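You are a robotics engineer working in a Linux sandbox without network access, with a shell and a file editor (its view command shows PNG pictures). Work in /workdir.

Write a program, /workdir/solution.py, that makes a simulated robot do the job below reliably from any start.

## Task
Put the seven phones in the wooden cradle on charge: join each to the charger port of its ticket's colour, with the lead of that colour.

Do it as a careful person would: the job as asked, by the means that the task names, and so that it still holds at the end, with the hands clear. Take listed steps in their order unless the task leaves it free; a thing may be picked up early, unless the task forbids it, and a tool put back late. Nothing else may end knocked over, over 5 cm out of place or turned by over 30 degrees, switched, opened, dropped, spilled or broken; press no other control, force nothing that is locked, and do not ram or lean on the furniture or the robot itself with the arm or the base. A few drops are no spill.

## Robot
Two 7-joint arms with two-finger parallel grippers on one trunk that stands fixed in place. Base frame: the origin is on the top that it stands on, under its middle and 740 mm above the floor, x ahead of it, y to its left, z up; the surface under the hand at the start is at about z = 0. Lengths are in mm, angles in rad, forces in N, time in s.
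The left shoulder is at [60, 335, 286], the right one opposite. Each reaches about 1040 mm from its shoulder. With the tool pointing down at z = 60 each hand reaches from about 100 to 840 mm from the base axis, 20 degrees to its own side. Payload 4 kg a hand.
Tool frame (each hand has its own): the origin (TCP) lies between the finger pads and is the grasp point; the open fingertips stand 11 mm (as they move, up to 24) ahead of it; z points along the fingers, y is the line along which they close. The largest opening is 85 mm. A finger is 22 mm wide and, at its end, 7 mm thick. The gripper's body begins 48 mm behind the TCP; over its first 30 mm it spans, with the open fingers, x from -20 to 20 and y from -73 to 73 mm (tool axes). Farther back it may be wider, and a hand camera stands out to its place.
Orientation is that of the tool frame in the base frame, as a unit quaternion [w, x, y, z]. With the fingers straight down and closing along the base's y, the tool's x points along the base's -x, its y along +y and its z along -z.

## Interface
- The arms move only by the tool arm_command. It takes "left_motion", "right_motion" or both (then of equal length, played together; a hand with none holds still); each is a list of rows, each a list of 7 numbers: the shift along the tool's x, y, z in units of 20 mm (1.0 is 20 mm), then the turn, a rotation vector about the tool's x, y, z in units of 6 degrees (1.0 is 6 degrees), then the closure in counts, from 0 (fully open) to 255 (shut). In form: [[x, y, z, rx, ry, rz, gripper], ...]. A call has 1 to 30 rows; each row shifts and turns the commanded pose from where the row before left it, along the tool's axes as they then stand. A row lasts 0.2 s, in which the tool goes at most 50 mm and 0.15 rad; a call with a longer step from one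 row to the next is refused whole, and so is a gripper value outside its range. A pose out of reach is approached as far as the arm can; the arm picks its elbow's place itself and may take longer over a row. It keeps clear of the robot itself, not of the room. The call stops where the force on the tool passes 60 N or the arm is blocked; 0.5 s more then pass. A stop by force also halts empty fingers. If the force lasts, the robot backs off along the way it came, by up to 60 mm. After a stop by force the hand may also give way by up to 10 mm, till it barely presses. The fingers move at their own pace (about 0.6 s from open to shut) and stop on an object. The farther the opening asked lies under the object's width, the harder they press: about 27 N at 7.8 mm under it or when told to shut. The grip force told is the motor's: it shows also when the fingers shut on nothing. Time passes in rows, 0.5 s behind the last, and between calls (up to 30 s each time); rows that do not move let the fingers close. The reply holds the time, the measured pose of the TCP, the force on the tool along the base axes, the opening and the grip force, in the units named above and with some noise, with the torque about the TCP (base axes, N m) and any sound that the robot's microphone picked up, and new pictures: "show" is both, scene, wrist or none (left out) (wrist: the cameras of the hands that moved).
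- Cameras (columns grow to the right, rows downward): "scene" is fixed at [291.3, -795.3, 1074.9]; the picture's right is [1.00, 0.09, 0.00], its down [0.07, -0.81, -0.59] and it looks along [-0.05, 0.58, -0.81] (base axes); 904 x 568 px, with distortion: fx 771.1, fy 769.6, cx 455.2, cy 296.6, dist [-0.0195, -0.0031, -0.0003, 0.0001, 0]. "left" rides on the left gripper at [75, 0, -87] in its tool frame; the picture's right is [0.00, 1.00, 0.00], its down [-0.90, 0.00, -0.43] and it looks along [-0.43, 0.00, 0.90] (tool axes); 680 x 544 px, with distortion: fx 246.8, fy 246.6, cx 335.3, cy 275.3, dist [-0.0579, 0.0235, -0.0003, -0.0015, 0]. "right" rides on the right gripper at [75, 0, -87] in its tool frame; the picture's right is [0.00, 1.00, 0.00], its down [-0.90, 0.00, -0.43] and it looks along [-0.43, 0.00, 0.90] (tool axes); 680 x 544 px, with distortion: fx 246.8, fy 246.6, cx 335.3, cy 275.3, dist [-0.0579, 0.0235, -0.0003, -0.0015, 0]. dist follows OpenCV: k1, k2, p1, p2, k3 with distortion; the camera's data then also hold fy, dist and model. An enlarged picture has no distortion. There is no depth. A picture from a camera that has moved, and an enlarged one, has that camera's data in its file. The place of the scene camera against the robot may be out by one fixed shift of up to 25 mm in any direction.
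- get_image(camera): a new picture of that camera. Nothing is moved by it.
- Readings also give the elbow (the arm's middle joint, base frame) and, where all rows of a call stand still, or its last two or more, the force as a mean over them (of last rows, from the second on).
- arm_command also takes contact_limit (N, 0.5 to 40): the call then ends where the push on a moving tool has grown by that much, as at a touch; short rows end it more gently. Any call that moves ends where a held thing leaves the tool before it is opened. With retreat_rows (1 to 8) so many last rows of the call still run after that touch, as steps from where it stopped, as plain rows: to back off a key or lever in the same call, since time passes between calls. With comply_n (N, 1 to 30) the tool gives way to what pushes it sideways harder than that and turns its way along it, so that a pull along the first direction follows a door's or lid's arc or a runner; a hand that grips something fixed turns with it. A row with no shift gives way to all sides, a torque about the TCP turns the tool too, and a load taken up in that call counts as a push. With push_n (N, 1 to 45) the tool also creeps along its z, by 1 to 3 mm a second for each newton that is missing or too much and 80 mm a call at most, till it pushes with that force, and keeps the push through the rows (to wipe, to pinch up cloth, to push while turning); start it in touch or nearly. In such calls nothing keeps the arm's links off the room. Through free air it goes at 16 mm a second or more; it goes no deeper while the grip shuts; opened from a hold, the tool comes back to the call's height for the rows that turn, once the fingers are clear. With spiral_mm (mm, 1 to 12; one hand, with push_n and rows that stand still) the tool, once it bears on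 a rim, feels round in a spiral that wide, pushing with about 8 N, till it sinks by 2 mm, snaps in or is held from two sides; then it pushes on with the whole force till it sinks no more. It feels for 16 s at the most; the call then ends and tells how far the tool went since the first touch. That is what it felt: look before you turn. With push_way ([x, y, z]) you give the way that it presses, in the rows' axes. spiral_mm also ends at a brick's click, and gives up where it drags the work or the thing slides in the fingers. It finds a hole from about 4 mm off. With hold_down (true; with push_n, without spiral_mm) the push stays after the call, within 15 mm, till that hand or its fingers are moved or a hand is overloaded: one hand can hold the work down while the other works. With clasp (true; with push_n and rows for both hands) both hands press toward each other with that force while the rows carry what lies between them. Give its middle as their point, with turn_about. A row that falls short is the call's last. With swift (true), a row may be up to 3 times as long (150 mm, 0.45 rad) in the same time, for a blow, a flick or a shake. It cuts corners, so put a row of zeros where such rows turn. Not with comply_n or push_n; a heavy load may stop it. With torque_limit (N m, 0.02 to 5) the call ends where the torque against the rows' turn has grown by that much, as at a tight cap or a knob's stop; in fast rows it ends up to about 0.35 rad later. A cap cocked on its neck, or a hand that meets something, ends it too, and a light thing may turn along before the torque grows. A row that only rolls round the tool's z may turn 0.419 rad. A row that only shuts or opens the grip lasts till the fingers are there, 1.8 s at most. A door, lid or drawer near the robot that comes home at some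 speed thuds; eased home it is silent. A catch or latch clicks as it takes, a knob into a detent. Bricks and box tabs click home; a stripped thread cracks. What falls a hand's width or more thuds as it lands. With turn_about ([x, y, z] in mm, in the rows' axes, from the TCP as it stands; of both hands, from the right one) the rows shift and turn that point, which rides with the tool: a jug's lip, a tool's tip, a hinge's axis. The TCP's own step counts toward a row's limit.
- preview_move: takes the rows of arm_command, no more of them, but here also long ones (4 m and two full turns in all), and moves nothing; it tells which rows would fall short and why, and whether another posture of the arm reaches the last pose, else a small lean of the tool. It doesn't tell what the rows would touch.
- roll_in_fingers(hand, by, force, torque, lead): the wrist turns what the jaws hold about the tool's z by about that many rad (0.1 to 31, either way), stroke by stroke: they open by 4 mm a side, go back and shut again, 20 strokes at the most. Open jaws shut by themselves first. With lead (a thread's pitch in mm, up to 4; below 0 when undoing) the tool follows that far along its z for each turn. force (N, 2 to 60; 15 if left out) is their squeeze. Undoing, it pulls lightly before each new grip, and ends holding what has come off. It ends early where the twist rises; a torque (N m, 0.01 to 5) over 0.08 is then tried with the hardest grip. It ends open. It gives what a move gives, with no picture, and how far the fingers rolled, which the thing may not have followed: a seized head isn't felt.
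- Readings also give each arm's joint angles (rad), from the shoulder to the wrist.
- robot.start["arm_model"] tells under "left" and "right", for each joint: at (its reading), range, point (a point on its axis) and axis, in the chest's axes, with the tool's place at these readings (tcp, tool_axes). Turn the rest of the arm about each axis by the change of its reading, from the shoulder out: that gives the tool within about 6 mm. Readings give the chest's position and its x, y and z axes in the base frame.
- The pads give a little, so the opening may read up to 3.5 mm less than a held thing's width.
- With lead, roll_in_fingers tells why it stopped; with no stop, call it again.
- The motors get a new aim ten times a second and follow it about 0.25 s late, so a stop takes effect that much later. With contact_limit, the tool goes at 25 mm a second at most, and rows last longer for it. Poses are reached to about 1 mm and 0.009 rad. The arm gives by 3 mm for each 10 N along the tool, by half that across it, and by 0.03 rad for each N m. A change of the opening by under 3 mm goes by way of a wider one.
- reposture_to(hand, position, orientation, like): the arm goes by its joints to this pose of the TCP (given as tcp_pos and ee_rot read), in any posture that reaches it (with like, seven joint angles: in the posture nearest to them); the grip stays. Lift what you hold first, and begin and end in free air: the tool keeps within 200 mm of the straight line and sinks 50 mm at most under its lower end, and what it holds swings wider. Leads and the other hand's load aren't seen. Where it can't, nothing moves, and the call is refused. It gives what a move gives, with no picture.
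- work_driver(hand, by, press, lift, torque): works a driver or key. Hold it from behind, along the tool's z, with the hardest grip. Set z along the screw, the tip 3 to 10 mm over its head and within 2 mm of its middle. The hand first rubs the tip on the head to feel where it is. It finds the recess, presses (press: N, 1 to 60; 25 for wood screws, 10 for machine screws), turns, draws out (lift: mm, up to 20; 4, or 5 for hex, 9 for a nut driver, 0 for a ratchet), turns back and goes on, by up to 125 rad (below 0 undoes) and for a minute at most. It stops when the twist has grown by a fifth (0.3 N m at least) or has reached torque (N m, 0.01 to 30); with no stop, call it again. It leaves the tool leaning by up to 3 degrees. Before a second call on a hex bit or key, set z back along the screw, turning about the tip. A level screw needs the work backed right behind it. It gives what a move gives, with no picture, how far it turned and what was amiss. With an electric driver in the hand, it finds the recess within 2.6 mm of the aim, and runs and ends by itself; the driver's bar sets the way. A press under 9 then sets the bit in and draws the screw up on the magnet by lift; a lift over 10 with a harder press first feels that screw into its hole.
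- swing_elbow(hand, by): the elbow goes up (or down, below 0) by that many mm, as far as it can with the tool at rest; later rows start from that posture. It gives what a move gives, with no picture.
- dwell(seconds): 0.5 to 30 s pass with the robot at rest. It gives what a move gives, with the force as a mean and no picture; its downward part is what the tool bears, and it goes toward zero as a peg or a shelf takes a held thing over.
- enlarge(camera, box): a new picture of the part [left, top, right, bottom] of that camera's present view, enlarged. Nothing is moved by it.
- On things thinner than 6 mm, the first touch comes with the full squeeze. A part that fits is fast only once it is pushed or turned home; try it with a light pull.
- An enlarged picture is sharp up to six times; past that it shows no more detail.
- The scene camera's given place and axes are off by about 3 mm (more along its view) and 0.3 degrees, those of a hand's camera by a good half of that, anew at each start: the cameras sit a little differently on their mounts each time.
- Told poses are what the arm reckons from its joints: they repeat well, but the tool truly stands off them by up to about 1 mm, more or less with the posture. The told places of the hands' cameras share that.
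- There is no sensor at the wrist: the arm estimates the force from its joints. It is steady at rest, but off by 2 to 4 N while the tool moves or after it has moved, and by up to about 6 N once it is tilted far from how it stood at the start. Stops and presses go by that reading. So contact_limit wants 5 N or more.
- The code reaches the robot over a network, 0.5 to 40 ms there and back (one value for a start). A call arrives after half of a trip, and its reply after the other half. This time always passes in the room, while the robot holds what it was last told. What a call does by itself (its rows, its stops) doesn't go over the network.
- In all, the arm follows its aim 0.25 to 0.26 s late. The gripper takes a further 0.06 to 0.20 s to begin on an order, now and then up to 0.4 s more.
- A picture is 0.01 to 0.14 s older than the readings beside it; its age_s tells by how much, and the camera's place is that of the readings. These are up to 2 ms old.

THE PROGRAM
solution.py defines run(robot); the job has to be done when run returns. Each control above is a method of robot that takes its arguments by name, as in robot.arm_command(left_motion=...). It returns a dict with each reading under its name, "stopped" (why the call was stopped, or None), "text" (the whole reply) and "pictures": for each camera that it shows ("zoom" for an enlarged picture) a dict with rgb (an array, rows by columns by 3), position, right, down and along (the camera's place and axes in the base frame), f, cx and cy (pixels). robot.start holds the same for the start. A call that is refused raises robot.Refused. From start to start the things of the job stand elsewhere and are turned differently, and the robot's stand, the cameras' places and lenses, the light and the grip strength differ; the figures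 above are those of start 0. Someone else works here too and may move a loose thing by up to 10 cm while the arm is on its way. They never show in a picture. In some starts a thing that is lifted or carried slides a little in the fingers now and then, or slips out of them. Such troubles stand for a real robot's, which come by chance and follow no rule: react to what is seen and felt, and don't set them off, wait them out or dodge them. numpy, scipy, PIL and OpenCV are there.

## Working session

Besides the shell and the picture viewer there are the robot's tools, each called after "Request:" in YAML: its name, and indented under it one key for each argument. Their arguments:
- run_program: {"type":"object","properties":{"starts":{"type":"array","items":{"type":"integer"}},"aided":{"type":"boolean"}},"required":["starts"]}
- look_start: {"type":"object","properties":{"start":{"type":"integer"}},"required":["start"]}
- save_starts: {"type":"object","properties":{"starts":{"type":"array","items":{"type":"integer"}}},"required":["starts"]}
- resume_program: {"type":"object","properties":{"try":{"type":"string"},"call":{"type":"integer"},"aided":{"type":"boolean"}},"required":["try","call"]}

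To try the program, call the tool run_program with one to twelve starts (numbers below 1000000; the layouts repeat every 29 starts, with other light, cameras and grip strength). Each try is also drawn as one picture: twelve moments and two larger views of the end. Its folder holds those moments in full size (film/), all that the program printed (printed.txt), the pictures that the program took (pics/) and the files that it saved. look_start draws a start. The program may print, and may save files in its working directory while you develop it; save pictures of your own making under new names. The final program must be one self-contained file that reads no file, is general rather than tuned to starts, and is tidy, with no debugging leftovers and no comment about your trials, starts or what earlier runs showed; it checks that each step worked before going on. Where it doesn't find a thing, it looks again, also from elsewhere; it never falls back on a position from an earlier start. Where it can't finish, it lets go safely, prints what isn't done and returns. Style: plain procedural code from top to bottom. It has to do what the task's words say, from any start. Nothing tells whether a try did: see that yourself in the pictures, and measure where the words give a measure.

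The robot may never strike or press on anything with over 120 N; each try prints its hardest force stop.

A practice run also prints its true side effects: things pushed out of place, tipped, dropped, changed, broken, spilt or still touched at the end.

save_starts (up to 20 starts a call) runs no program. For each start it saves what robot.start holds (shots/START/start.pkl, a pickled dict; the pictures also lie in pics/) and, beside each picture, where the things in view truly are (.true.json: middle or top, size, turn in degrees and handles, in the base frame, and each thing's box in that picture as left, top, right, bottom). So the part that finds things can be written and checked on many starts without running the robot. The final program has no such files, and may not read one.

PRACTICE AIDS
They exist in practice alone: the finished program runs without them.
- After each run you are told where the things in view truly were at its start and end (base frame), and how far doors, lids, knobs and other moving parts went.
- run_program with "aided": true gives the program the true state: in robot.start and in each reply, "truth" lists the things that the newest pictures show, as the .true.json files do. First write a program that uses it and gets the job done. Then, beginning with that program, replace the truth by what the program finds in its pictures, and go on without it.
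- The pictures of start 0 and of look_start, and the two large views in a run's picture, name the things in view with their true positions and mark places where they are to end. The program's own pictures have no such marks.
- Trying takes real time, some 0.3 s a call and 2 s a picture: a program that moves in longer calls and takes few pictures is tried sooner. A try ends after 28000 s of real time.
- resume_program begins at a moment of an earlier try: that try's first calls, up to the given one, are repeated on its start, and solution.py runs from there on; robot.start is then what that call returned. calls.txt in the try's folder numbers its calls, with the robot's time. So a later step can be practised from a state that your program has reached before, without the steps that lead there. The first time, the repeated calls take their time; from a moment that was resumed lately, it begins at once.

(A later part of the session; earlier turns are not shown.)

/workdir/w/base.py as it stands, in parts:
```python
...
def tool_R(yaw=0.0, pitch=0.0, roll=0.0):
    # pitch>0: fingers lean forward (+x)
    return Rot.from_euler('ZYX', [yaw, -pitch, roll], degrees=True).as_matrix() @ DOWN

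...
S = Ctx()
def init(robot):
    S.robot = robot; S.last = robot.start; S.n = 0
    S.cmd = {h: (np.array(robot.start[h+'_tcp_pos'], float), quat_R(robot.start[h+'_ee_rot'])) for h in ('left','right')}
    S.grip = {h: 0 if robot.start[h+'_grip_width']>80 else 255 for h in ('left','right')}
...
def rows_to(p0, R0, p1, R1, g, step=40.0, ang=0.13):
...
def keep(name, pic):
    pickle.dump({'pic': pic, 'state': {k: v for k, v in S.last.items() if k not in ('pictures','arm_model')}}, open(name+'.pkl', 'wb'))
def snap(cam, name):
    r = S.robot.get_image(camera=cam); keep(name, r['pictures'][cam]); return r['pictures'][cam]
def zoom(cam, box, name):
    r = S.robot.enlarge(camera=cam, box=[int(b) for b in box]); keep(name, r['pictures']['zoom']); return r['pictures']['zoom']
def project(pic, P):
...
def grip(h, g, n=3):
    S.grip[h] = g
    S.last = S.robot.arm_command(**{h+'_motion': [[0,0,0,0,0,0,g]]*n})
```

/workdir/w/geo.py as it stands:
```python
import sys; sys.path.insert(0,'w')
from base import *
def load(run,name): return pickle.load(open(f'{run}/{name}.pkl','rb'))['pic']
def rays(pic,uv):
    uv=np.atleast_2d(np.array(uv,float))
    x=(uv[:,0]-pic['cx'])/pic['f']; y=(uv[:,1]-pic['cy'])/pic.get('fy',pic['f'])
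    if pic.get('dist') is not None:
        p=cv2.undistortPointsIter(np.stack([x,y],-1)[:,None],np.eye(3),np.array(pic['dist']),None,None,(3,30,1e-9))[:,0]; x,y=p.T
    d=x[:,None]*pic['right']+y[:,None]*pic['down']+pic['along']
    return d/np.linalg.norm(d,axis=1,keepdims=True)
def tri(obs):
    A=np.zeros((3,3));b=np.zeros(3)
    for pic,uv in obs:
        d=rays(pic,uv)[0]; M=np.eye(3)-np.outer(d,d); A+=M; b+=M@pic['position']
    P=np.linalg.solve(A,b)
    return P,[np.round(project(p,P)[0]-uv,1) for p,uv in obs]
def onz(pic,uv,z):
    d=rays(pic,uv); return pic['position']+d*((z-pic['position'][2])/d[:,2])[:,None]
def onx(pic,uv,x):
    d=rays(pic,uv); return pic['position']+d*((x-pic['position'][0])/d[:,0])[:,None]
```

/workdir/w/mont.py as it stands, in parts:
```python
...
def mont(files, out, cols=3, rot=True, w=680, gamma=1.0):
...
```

View /workdir/w/top0.jpg

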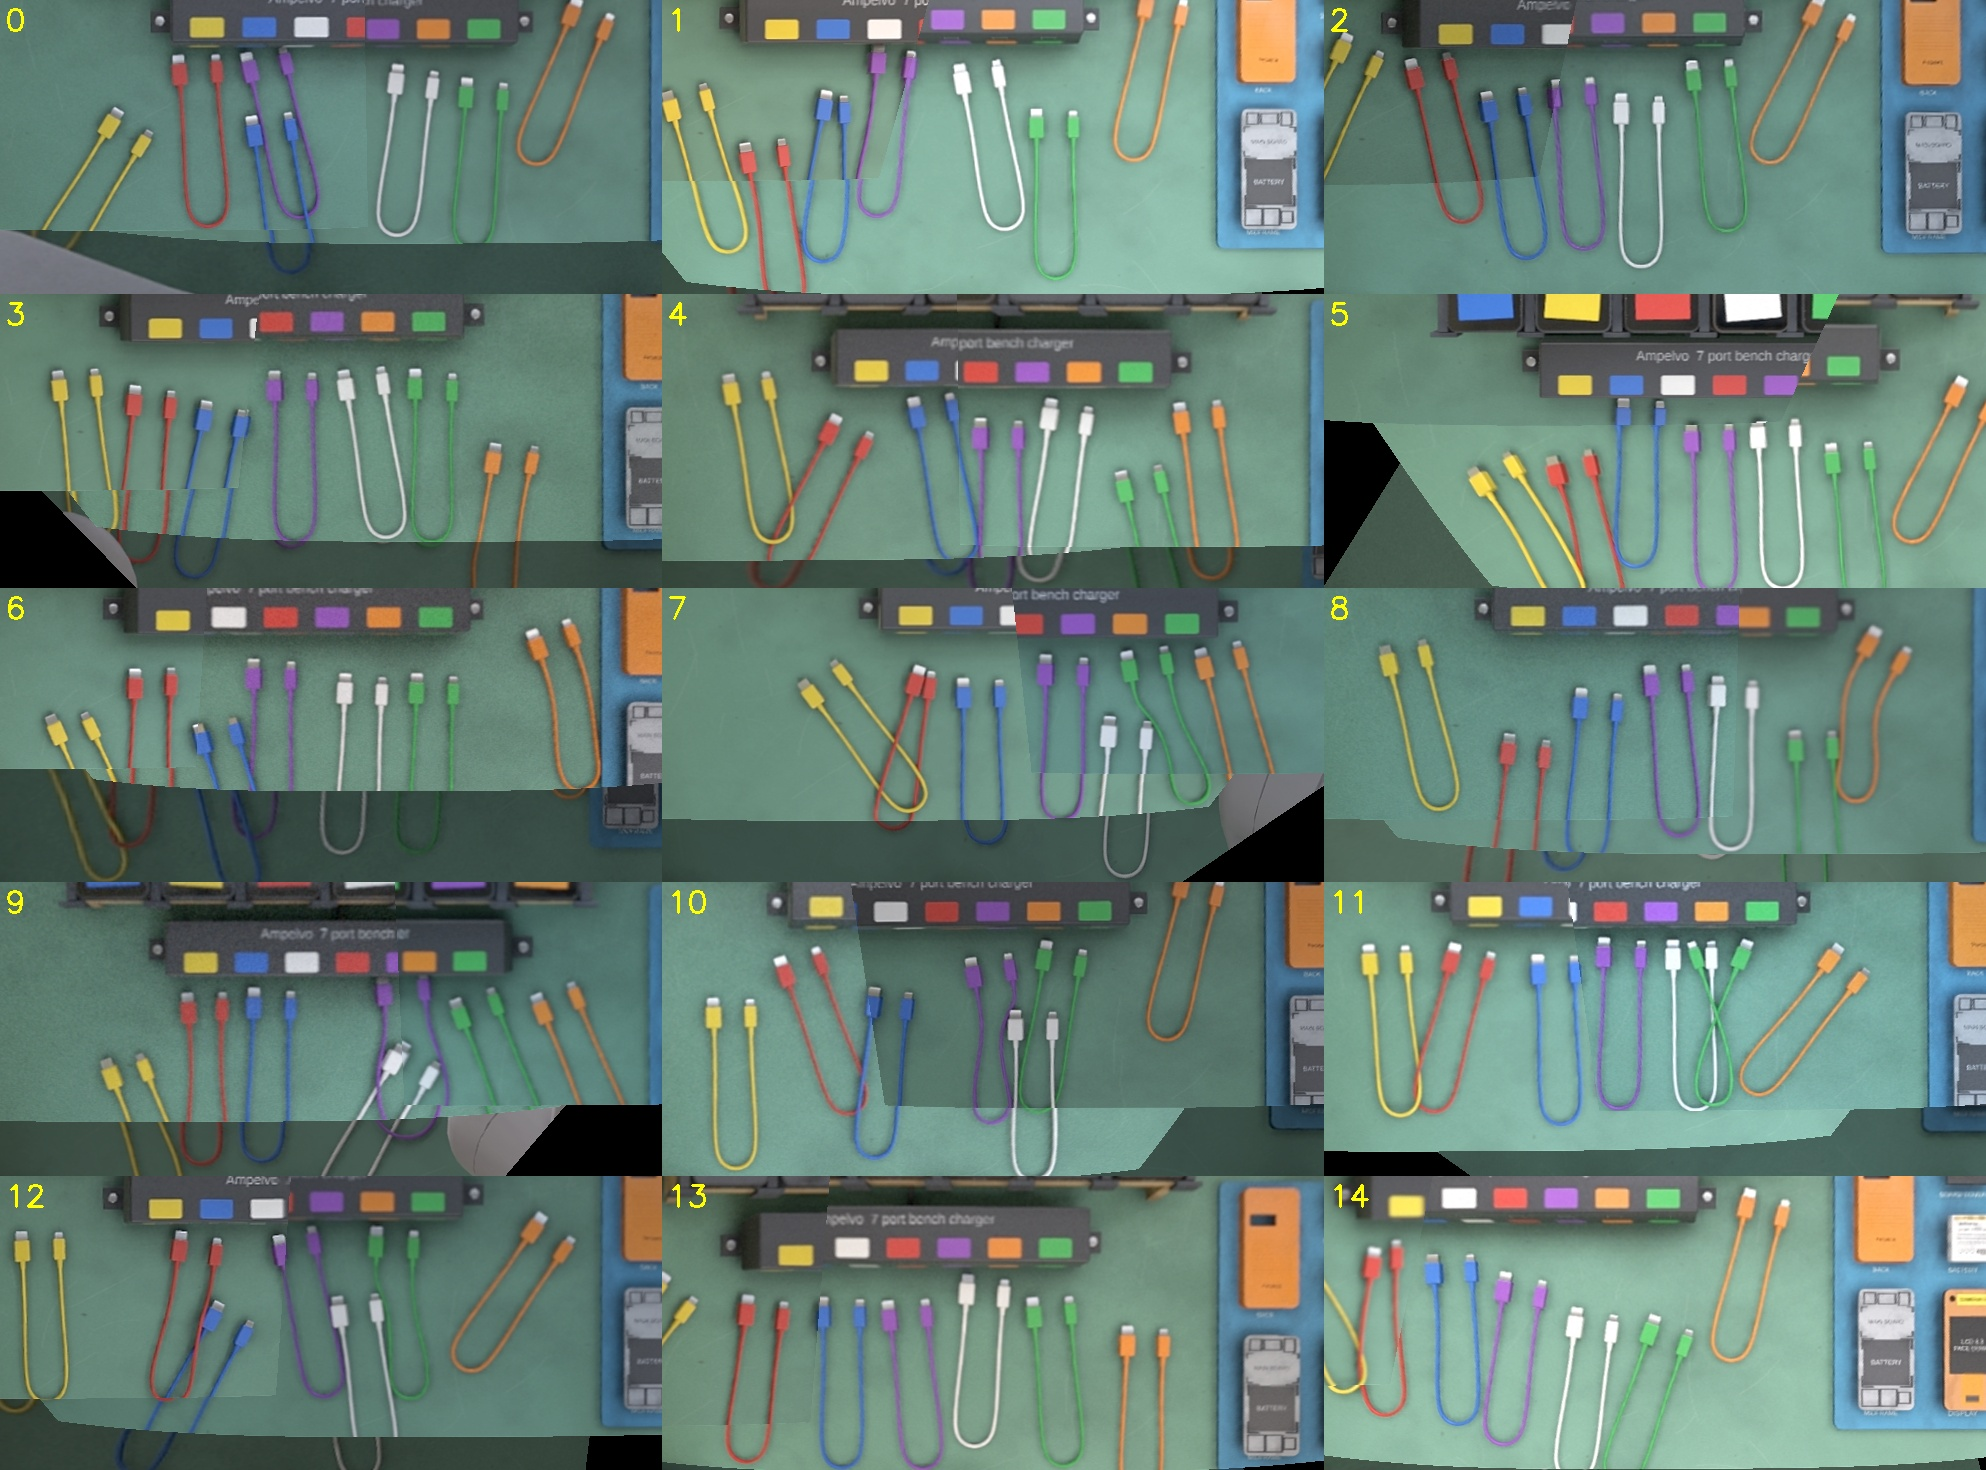

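View /workdir/w/top15.jpg

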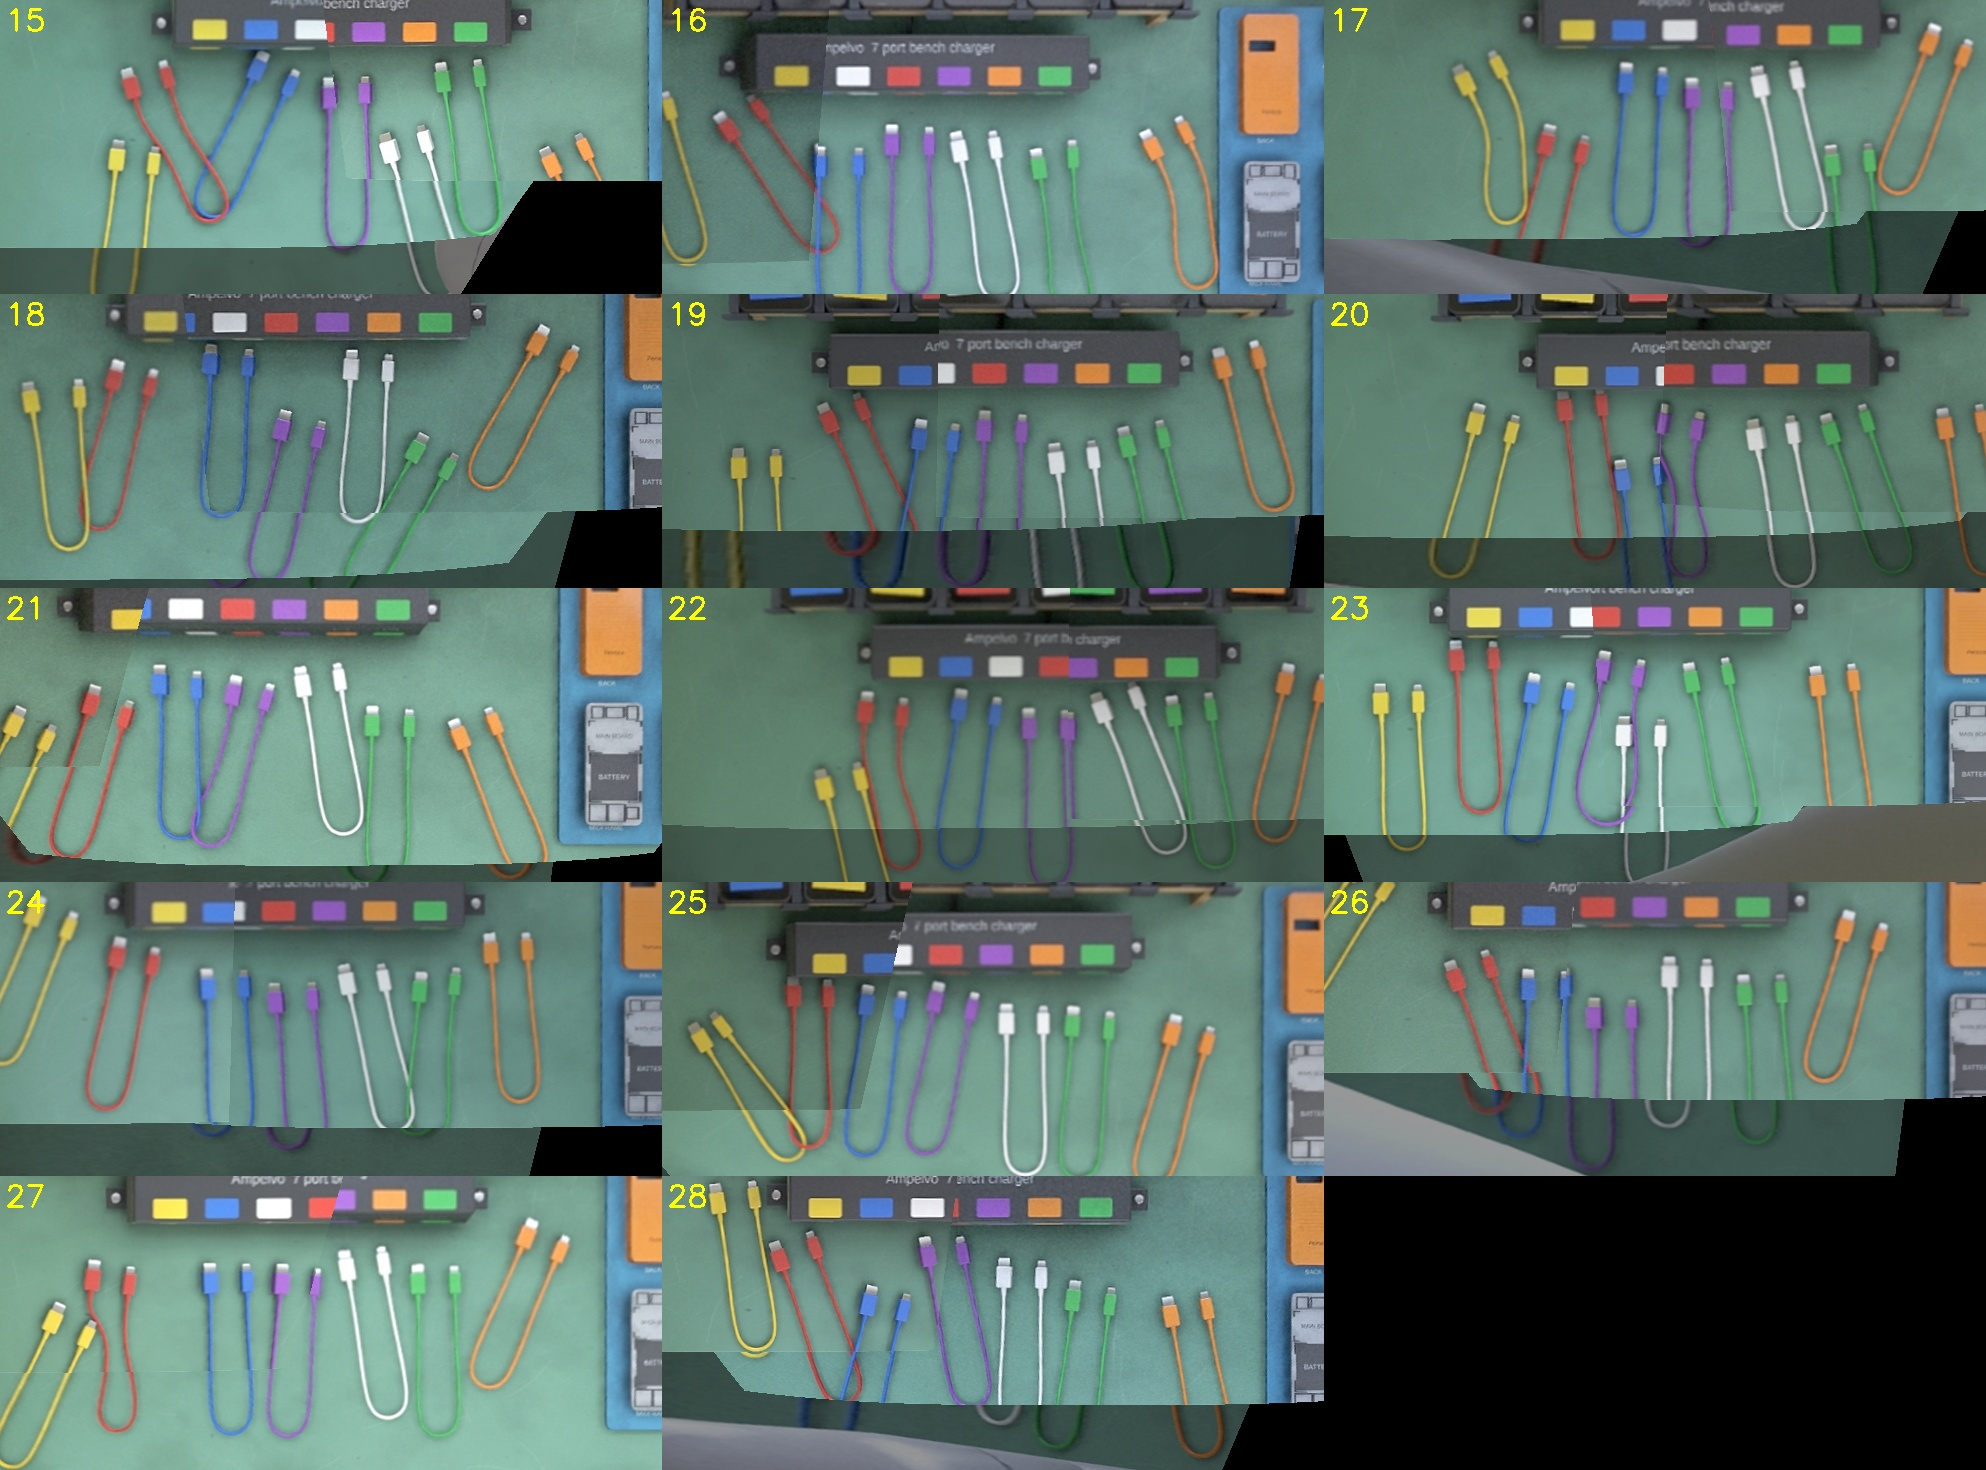

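```bash
cd /workdir; python3 - <<'EOF'
s=open('w/base.py').read()
s=s.replace("r = S.robot.get_image(camera=cam); keep","r = S.robot.get_image(camera=cam); S.truth = r.get('truth'); keep")
s=s.replace("box=[int(b) for b in box]); keep","box=[int(b) for b in box]); S.truth = r.get('truth'); keep")
s=s.replace("pickle.dump({'pic': pic,","pickle.dump({'pic': pic, 'truth': getattr(S,'truth',None),")
s+='''
def move2(tl, tr, still=1):
    rows = {}
    for h, (p, R, g) in (('left', tl), ('right', tr)):
        S.grip[h] = g
        rows[h] = rows_to(*S.cmd[h], np.array(p, float), R, g); S.cmd[h] = (np.array(p, float), R)
    n = max(len(r) for r in rows.values()) + still
    S.last = S.robot.arm_command(**{h+'_motion': r + [[0,0,0,0,0,0,S.grip[h]]]*(n-len(r)) for h, r in rows.items()})
    if S.last['stopped']: print(S.last['stopped'])
'''
open('w/base.py','w').write(s)
EOF
cat w/base.py > solution.py; cat >> solution.py <<'EOF'
def run(robot):
    init(robot)
    move2(([200, 200, 130], tool_R(), 255), ([200, -160, 130], tool_R(), 255), 3)
    for h in ('left', 'right'):
        zoom(h, [335-57, 265, 335+57, 356], 'fin_'+h)
    move2(([330, 230, 160], tool_R(), 0), ([330, -50, 160], tool_R(), 0), 2)
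    for h in ('left', 'right'):
        snap(h, 'A_'+h)
        zoom(h, [335-170, 30, 335+170, 330], 'Az_'+h)
    move2(([330, 110, 160], tool_R(), 0), ([330, -170, 160], tool_R(), 0), 2)
    for h in ('left', 'right'):
        snap(h, 'B_'+h)
        zoom(h, [335-170, 30, 335+170, 330], 'Bz_'+h)
    move2(([390, 140, 150], tool_R(0, 25), 0), ([390, -140, 150], tool_R(0, 25), 0), 2)
    for h in ('left', 'right'):
        snap(h, 'P_'+h)
        z = zoom(h, [335-150, 150, 335+150, 310], 'Pz_'+h)
    print(z['rgb'].shape, z['f'], [t['name'] for t in S.truth])
EOF
```

```text
(no output)
```

Request:
run_program:
  starts: [0,7,11,12,20,22]
  aided: true

```text
start 0: the program ran to its end; ended at 8 s after 18 calls; force stops 0; side effects: none; picture: runs/008_start0/film.png
truly, at the start (base frame, mm): blue charging lead middle [214.0, 42.0, 3.0]; blue wide plug middle [305.0, 76.0, 4.0], turned -81.0 degrees; blue narrow plug middle [310.0, 37.0, 4.0], turned -81.0 degrees; yellow charging lead middle [223.0, 264.0, 2.0]; yellow wide plug middle [315.0, 231.0, 4.0], turned -122.0 degrees; yellow narrow plug middle [293.0, 198.0, 4.0], turned -122.0 degrees; red charging lead middle [276.0, 129.0, 2.0]; red wide plug middle [370.0, 156.0, 4.0], turned -86.0 degrees; red narrow plug middle [372.0, 116.0, 4.0], turned -86.0 degrees; white charging lead middle [263.0, -84.0, 2.0]; white wide plug middle [360.0, -77.0, 4.0], turned -98.0 degrees; white narrow plug middle [353.0, -116.0, 4.0], turned -98.0 degrees; green charging lead middle [248.0, -165.0, 2.0]; green wide plug middle [345.0, -153.0, 4.0], turned -95.0 degrees; green narrow plug middle [340.0, -193.0, 4.0], turned -95.0 degrees; purple charging lead middle [285.0, 39.0, 2.0]
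truly, at the end (base frame, mm): blue charging lead middle [214.0, 42.0, 3.0]; blue wide plug middle [305.0, 76.0, 4.0], turned -81.0 degrees; blue narrow plug middle [310.0, 37.0, 4.0], turned -81.0 degrees; yellow charging lead middle [223.0, 264.0, 2.0]; yellow wide plug middle [315.0, 231.0, 4.0], turned -122.0 degrees; yellow narrow plug middle [293.0, 198.0, 4.0], turned -122.0 degrees; red charging lead middle [276.0, 129.0, 2.0]; red wide plug middle [370.0, 156.0, 4.0], turned -86.0 degrees; red narrow plug middle [372.0, 116.0, 4.0], turned -86.0 degrees; white charging lead middle [263.0, -84.0, 2.0]; white wide plug middle [360.0, -77.0, 4.0], turned -98.0 degrees; white narrow plug middle [353.0, -116.0, 4.0], turned -98.0 degrees; green charging lead middle [248.0, -165.0, 2.0]; green wide plug middle [345.0, -153.0, 4.0], turned -95.0 degrees; green narrow plug middle [340.0, -193.0, 4.0], turned -95.0 degrees; purple charging lead middle [285.0, 39.0, 2.0]
(545, 680, 3) 543.9 ['blue charging lead', 'blue wide plug', 'blue narrow plug', 'yellow charging lead', 'yellow wide plug', 'yellow narrow plug', 'red charging lead', 'red wide plug', 'red narrow plug', 'white charging lead', 'white wide plug', 'white narrow plug', 'green charging lead', 'green wide plug', 'green narrow plug', 'purple charging lead']

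start 7: the program ran to its end; ended at 9 s after 18 calls; force stops 0; side effects: none; picture: runs/008_start7/film.png
truly, at the start (base frame, mm): blue charging lead middle [234.0, 1.0, 2.0]; blue wide plug middle [330.0, 23.0, 4.0], turned -89.0 degrees; blue narrow plug middle [329.0, -17.0, 4.0], turned -89.0 degrees; yellow charging lead middle [266.0, 114.0, 3.0]; yellow wide plug middle [331.0, 187.0, 4.0], turned -54.0 degrees; yellow narrow plug middle [353.0, 154.0, 4.0], turned -53.0 degrees; red charging lead middle [249.0, 89.0, 4.0]; red wide plug middle [344.0, 76.0, 5.0], turned -108.0 degrees; red narrow plug middle [338.0, 60.0, 4.0], turned -98.0 degrees; white charging lead middle [198.0, -150.0, 2.0]; white wide plug middle [295.0, -138.0, 4.0], turned -95.0 degrees; white narrow plug middle [290.0, -178.0, 4.0], turned -95.0 degrees; green charging lead middle [279.0, -211.0, 2.0]; green wide plug middle [364.0, -161.0, 4.0], turned -79.0 degrees; green narrow plug middle [371.0, -200.0, 4.0], turned -79.0 degrees; purple charging lead middle [265.0, -88.0, 2.0]
truly, at the end (base frame, mm): blue charging lead middle [234.0, 1.0, 2.0]; blue wide plug middle [330.0, 23.0, 4.0], turned -89.0 degrees; blue narrow plug middle [329.0, -17.0, 4.0], turned -89.0 degrees; yellow charging lead middle [266.0, 114.0, 3.0]; yellow wide plug middle [331.0, 187.0, 4.0], turned -54.0 degrees; yellow narrow plug middle [353.0, 154.0, 4.0], turned -53.0 degrees; red charging lead middle [249.0, 89.0, 4.0]; red wide plug middle [344.0, 76.0, 5.0], turned -108.0 degrees; red narrow plug middle [338.0, 60.0, 4.0], turned -98.0 degrees; white charging lead middle [198.0, -150.0, 2.0]; white wide plug middle [295.0, -138.0, 4.0], turned -95.0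 degrees; white narrow plug middle [290.0, -178.0, 4.0], turned -95.0 degrees; green charging lead middle [279.0, -211.0, 2.0]; green wide plug middle [364.0, -161.0, 4.0], turned -79.0 degrees; green narrow plug middle [371.0, -200.0, 4.0], turned -79.0 degrees; purple charging lead middle [265.0, -88.0, 2.0]
(545, 680, 3) 543.9 ['blue charging lead', 'blue wide plug', 'blue narrow plug', 'yellow charging lead', 'yellow wide plug', 'yellow narrow plug', 'red charging lead', 'red wide plug', 'red narrow plug', 'white charging lead', 'white wide plug', 'white narrow plug', 'green charging lead', 'green wide plug', 'green narrow plug', 'purple charging lead']

start 11: the program ran to its end; ended at 9 s after 18 calls; force stops 0; side effects: none; picture: runs/008_start11/film.png
truly, at the start (base frame, mm): blue charging lead middle [253.0, 97.0, 2.0]; blue wide plug middle [348.0, 120.0, 4.0], turned -88.0 degrees; blue narrow plug middle [348.0, 80.0, 4.0], turned -88.0 degrees; yellow charging lead middle [264.0, 275.0, 3.0]; yellow wide plug middle [358.0, 303.0, 4.0], turned -86.0 degrees; yellow narrow plug middle [358.0, 264.0, 4.0], turned -86.0 degrees; red charging lead middle [265.0, 221.0, 3.0]; red wide plug middle [361.0, 215.0, 5.0], turned -106.0 degrees; red narrow plug middle [352.0, 176.0, 4.0], turned -106.0 degrees; white charging lead middle [270.0, -50.0, 2.0]; white wide plug middle [365.0, -27.0, 4.0], turned -89.0 degrees; white narrow plug middle [365.0, -69.0, 4.0], turned -89.0 degrees; green charging lead middle [276.0, -73.0, 6.0]; green wide plug middle [366.0, -101.0, 5.0], turned -113.0 degrees; green narrow plug middle [365.0, -53.0, 5.0], turned -71.0 degrees; purple charging lead middle [272.0, 32.0, 2.0]
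truly, at the end (base frame, mm): blue charging lead middle [253.0, 97.0, 2.0]; blue wide plug middle [348.0, 120.0, 4.0], turned -88.0 degrees; blue narrow plug middle [348.0, 80.0, 4.0], turned -88.0 degrees; yellow charging lead middle [264.0, 275.0, 3.0]; yellow wide plug middle [358.0, 303.0, 4.0], turned -86.0 degrees; yellow narrow plug middle [358.0, 264.0, 4.0], turned -86.0 degrees; red charging lead middle [265.0, 221.0, 3.0]; red wide plug middle [361.0, 215.0, 5.0], turned -106.0 degrees; red narrow plug middle [352.0, 176.0, 4.0], turned -106.0 degrees; white charging lead middle [270.0, -50.0, 2.0]; white wide plug middle [365.0, -27.0, 4.0], turned -89.0 degrees; white narrow plug middle [365.0, -69.0, 4.0], turned -89.0 degrees; green charging lead middle [276.0, -73.0, 6.0]; green wide plug middle [366.0, -101.0, 5.0], turned -113.0 degrees; green narrow plug middle [365.0, -53.0, 5.0], turned -71.0 degrees; purple charging lead middle [272.0, 32.0, 2.0]
(545, 680, 3) 543.9 ['blue charging lead', 'blue wide plug', 'blue narrow plug', 'yellow charging lead', 'yellow wide plug', 'yellow narrow plug', 'red charging lead', 'red wide plug', 'red narrow plug', 'white charging lead', 'white wide plug', 'white narrow plug', 'green charging lead', 'green wide plug', 'green narrow plug', 'purple charging lead']

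start 12: the program ran to its end; ended at 9 s after 18 calls; force stops 0; side effects: none; picture: runs/008_start12/film.png
truly, at the start (base frame, mm): blue charging lead middle [202.0, 148.0, 2.0]; blue wide plug middle [296.0, 121.0, 4.0], turned -118.0 degrees; blue narrow plug middle [277.0, 86.0, 4.0], turned -118.0 degrees; yellow charging lead middle [276.0, 301.0, 2.0]; yellow wide plug middle [371.0, 325.0, 4.0], turned -88.0 degrees; yellow narrow plug middle [371.0, 285.0, 4.0], turned -88.0 degrees; red charging lead middle [275.0, 154.0, 5.0]; red wide plug middle [371.0, 156.0, 4.0], turned -97.0 degrees; red narrow plug middle [365.0, 116.0, 4.0], turned -97.0 degrees; white charging lead middle [204.0, -55.0, 2.0]; white wide plug middle [296.0, -22.0, 4.0], turned -82.0 degrees; white narrow plug middle [300.0, -62.0, 4.0], turned -82.0 degrees; green charging lead middle [276.0, -90.0, 2.0]; green wide plug middle [371.0, -61.0, 4.0], turned -92.0 degrees; green narrow plug middle [368.0, -101.0, 4.0], turned -92.0 degrees; purple charging lead middle [277.0, 6.0, 2.0]
truly, at the end (base frame, mm): blue charging lead middle [202.0, 148.0, 2.0]; blue wide plug middle [296.0, 121.0, 4.0], turned -118.0 degrees; blue narrow plug middle [277.0, 86.0, 4.0], turned -118.0 degrees; yellow charging lead middle [276.0, 301.0, 2.0]; yellow wide plug middle [371.0, 325.0, 4.0], turned -88.0 degrees; yellow narrow plug middle [371.0, 285.0, 4.0], turned -88.0 degrees; red charging lead middle [275.0, 154.0, 5.0]; red wide plug middle [371.0, 156.0, 4.0], turned -97.0 degrees; red narrow plug middle [365.0, 116.0, 4.0], turned -97.0 degrees; white charging lead middle [204.0, -55.0, 2.0]; white wide plug middle [296.0, -22.0, 4.0], turned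 -82.0 degrees; white narrow plug middle [300.0, -62.0, 4.0], turned -82.0 degrees; green charging lead middle [276.0, -90.0, 2.0]; green wide plug middle [371.0, -61.0, 4.0], turned -92.0 degrees; green narrow plug middle [368.0, -101.0, 4.0], turned -92.0 degrees; purple charging lead middle [277.0, 6.0, 2.0]
(545, 680, 3) 543.9 ['blue charging lead', 'blue wide plug', 'blue narrow plug', 'yellow charging lead', 'yellow wide plug', 'yellow narrow plug', 'red charging lead', 'red wide plug', 'red narrow plug', 'white charging lead', 'white wide plug', 'white narrow plug', 'green charging lead', 'green wide plug', 'green narrow plug', 'purple charging lead']

start 20: the program ran to its end; ended at 9 s after 18 calls; force stops 0; side effects: none; picture: runs/008_start20/film.png
truly, at the start (base frame, mm): blue charging lead middle [159.0, -7.0, 2.0]; blue wide plug middle [251.0, 25.0, 4.0], turned -83.0 degrees; blue narrow plug middle [255.0, -15.0, 4.0], turned -83.0 degrees; yellow charging lead middle [214.0, 188.0, 2.0]; yellow wide plug middle [312.0, 183.0, 4.0], turned -105.0 degrees; yellow narrow plug middle [300.0, 145.0, 4.0], turned -105.0 degrees; red charging lead middle [234.0, 55.0, 2.0]; red wide plug middle [326.0, 87.0, 4.0], turned -83.0 degrees; red narrow plug middle [330.0, 47.0, 4.0], turned -83.0 degrees; white charging lead middle [203.0, -158.0, 2.0]; white wide plug middle [295.0, -123.0, 4.0], turned -81.0 degrees; white narrow plug middle [299.0, -163.0, 4.0], turned -81.0 degrees; green charging lead middle [216.0, -253.0, 2.0]; green wide plug middle [301.0, -204.0, 4.0], turned -72.0 degrees; green narrow plug middle [312.0, -243.0, 4.0], turned -72.0 degrees; purple charging lead middle [215.0, -45.0, 2.0]
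truly, at the end (base frame, mm): blue charging lead middle [159.0, -7.0, 2.0]; blue wide plug middle [251.0, 25.0, 4.0], turned -83.0 degrees; blue narrow plug middle [255.0, -15.0, 4.0], turned -83.0 degrees; yellow charging lead middle [214.0, 188.0, 2.0]; yellow wide plug middle [312.0, 183.0, 4.0], turned -105.0 degrees; yellow narrow plug middle [300.0, 145.0, 4.0], turned -105.0 degrees; red charging lead middle [234.0, 55.0, 2.0]; red wide plug middle [326.0, 87.0, 4.0], turned -83.0 degrees; red narrow plug middle [330.0, 47.0, 4.0], turned -83.0 degrees; white charging lead middle [203.0, -158.0, 2.0]; white wide plug middle [295.0, -123.0, 4.0], turned -81.0 degrees; white narrow plug middle [299.0, -163.0, 4.0], turned -81.0 degrees; green charging lead middle [216.0, -253.0, 2.0]; green wide plug middle [301.0, -204.0, 4.0], turned -72.0 degrees; green narrow plug middle [312.0, -243.0, 4.0], turned -72.0 degrees; purple charging lead middle [215.0, -45.0, 2.0]
(545, 680, 3) 543.9 ['blue charging lead', 'blue wide plug', 'blue narrow plug', 'yellow charging lead', 'yellow wide plug', 'yellow narrow plug', 'red charging lead', 'red wide plug', 'red narrow plug', 'white charging lead', 'white wide plug', 'white narrow plug', 'green charging lead', 'green wide plug', 'green narrow plug', 'purple charging lead']

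start 22: the program ran to its end; ended at 9 s after 18 calls; force stops 0; side effects: none; picture: runs/008_start22/film.png
truly, at the start (base frame, mm): blue charging lead middle [219.0, 22.0, 2.0]; blue wide plug middle [316.0, 26.0, 4.0], turned -99.0 degrees; blue narrow plug middle [309.0, -13.0, 4.0], turned -99.0 degrees; yellow charging lead middle [142.0, 131.0, 2.0]; yellow wide plug middle [230.0, 172.0, 4.0], turned -77.0 degrees; yellow narrow plug middle [239.0, 133.0, 4.0], turned -77.0 degrees; red charging lead middle [217.0, 101.0, 2.0]; red wide plug middle [314.0, 127.0, 4.0], turned -97.0 degrees; red narrow plug middle [308.0, 88.0, 4.0], turned -97.0 degrees; white charging lead middle [233.0, -178.0, 2.0]; white wide plug middle [315.0, -126.0, 4.0], turned -69.0 degrees; white narrow plug middle [329.0, -164.0, 4.0], turned -69.0 degrees; green charging lead middle [219.0, -239.0, 2.0]; green wide plug middle [310.0, -204.0, 4.0], turned -82.0 degrees; green narrow plug middle [315.0, -244.0, 4.0], turned -82.0 degrees; purple charging lead middle [200.0, -70.0, 2.0]
truly, at the end (base frame, mm): blue charging lead middle [219.0, 22.0, 2.0]; blue wide plug middle [316.0, 26.0, 4.0], turned -99.0 degrees; blue narrow plug middle [309.0, -13.0, 4.0], turned -99.0 degrees; yellow charging lead middle [142.0, 131.0, 2.0]; yellow narrow plug middle [239.0, 133.0, 4.0], turned -77.0 degrees; red charging lead middle [217.0, 101.0, 2.0]; red wide plug middle [314.0, 127.0, 4.0], turned -97.0 degrees; red narrow plug middle [308.0, 88.0, 4.0], turned -97.0 degrees; white charging lead middle [233.0, -178.0, 2.0]; white wide plug middle [315.0, -126.0, 4.0], turned -69.0 degrees; white narrow plug middle [329.0, -164.0, 4.0], turned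 -69.0 degrees; green charging lead middle [219.0, -239.0, 2.0]; green wide plug middle [310.0, -204.0, 4.0], turned -82.0 degrees; green narrow plug middle [315.0, -244.0, 4.0], turned -82.0 degrees; purple charging lead middle [200.0, -70.0, 2.0]; purple wide plug middle [296.0, -50.0, 4.0], turned -90.0 degrees
(545, 680, 3) 543.9 ['blue charging lead', 'blue wide plug', 'blue narrow plug', 'yellow charging lead', 'yellow wide plug', 'yellow narrow plug', 'red charging lead', 'red wide plug', 'red narrow plug', 'white charging lead', 'white wide plug', 'white narrow plug', 'green charging lead', 'green wide plug', 'green narrow plug', 'purple charging lead']
```

```bash
cd /workdir; ls runs
```

```text
003_start0
004_start0
005_start0
006_start0
007_start0
008_start0
008_start11
008_start12
008_start20
008_start22
008_start7
```

```bash
cd /workdir; python3 - <<'EOF'
import sys; sys.path.insert(0,'w')
from geo import *; from mont import mont
L=[]
for s in (11,20,22):
    r=f'runs/008_start{s}'
    L+=[load(r,n)['rgb'][...,::-1] for n in (('fin_right','B_right','Bz_right') if s==11 else ('fin_left','Az_right','P_right') if s==20 else ('Pz_left','A_left','Az_right'))]
mont(L,'w/m.png',3,w=660)
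EOF
```

```text
(no output)
```

View /workdir/w/m.png

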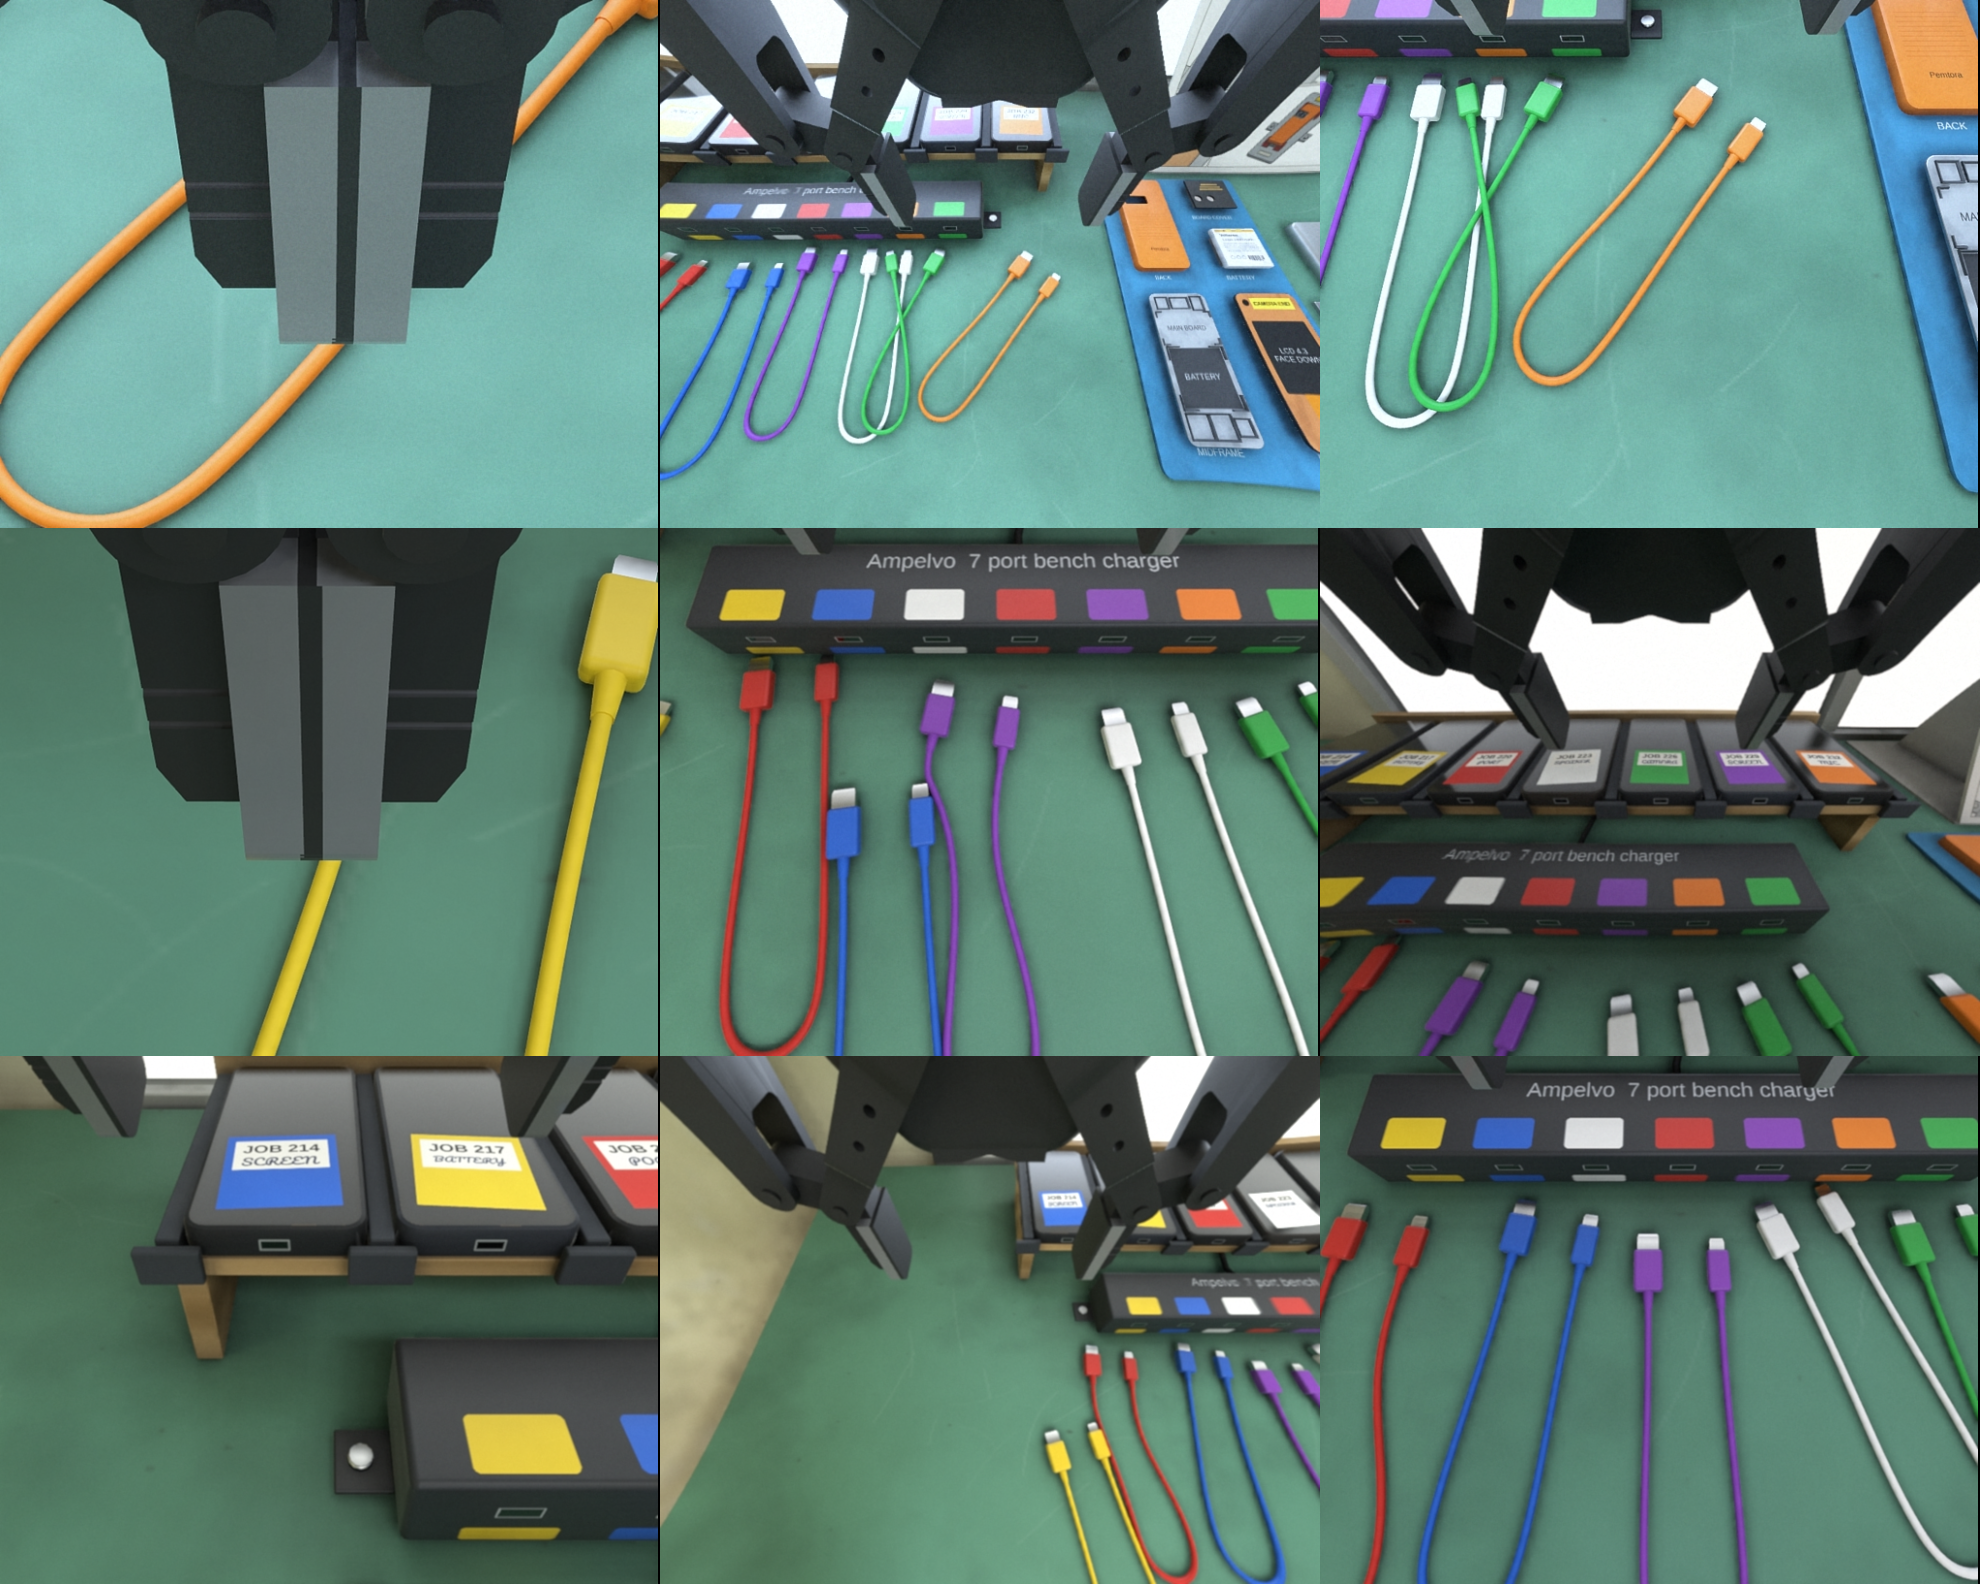

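Request:
save_starts:
  starts: [29,30,31,32,33,34,35,36,37,38,39,40,41,42,43,44,45,46,47,48]

```text
shots/29: start.pkl, pics/000_scene.true.json, pics/000_right.true.json, pics/000_left.true.json
shots/30: start.pkl, pics/000_scene.true.json, pics/000_right.true.json, pics/000_left.true.json
shots/31: start.pkl, pics/000_scene.true.json, pics/000_right.true.json, pics/000_left.true.json
shots/32: start.pkl, pics/000_scene.true.json, pics/000_right.true.json, pics/000_left.true.json
shots/33: start.pkl, pics/000_scene.true.json, pics/000_right.true.json, pics/000_left.true.json
shots/34: start.pkl, pics/000_scene.true.json, pics/000_right.true.json, pics/000_left.true.json
shots/35: start.pkl, pics/000_scene.true.json, pics/000_right.true.json, pics/000_left.true.json
shots/36: start.pkl, pics/000_scene.true.json, pics/000_right.true.json, pics/000_left.true.json
shots/37: start.pkl, pics/000_scene.true.json, pics/000_right.true.json, pics/000_left.true.json
shots/38: start.pkl, pics/000_scene.true.json, pics/000_right.true.json, pics/000_left.true.json
shots/39: start.pkl, pics/000_scene.true.json, pics/000_right.true.json, pics/000_left.true.json
shots/40: start.pkl, pics/000_scene.true.json, pics/000_right.true.json, pics/000_left.true.json
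shots/41: start.pkl, pics/000_scene.true.json, pics/000_right.true.json, pics/000_left.true.json
shots/42: start.pkl, pics/000_scene.true.json, pics/000_right.true.json, pics/000_left.true.json
shots/43: start.pkl, pics/000_scene.true.json, pics/000_right.true.json, pics/000_left.true.json
shots/44: start.pkl, pics/000_scene.true.json, pics/000_right.true.json, pics/000_left.true.json
shots/45: start.pkl, pics/000_scene.true.json, pics/000_right.true.json, pics/000_left.true.json
shots/46: start.pkl, pics/000_scene.true.json, pics/000_right.true.json, pics/000_left.true.json
shots/47: start.pkl, pics/000_scene.true.json, pics/000_right.true.json, pics/000_left.true.json
shots/48: start.pkl, pics/000_scene.true.json, pics/000_right.true.json, pics/000_left.true.json
```

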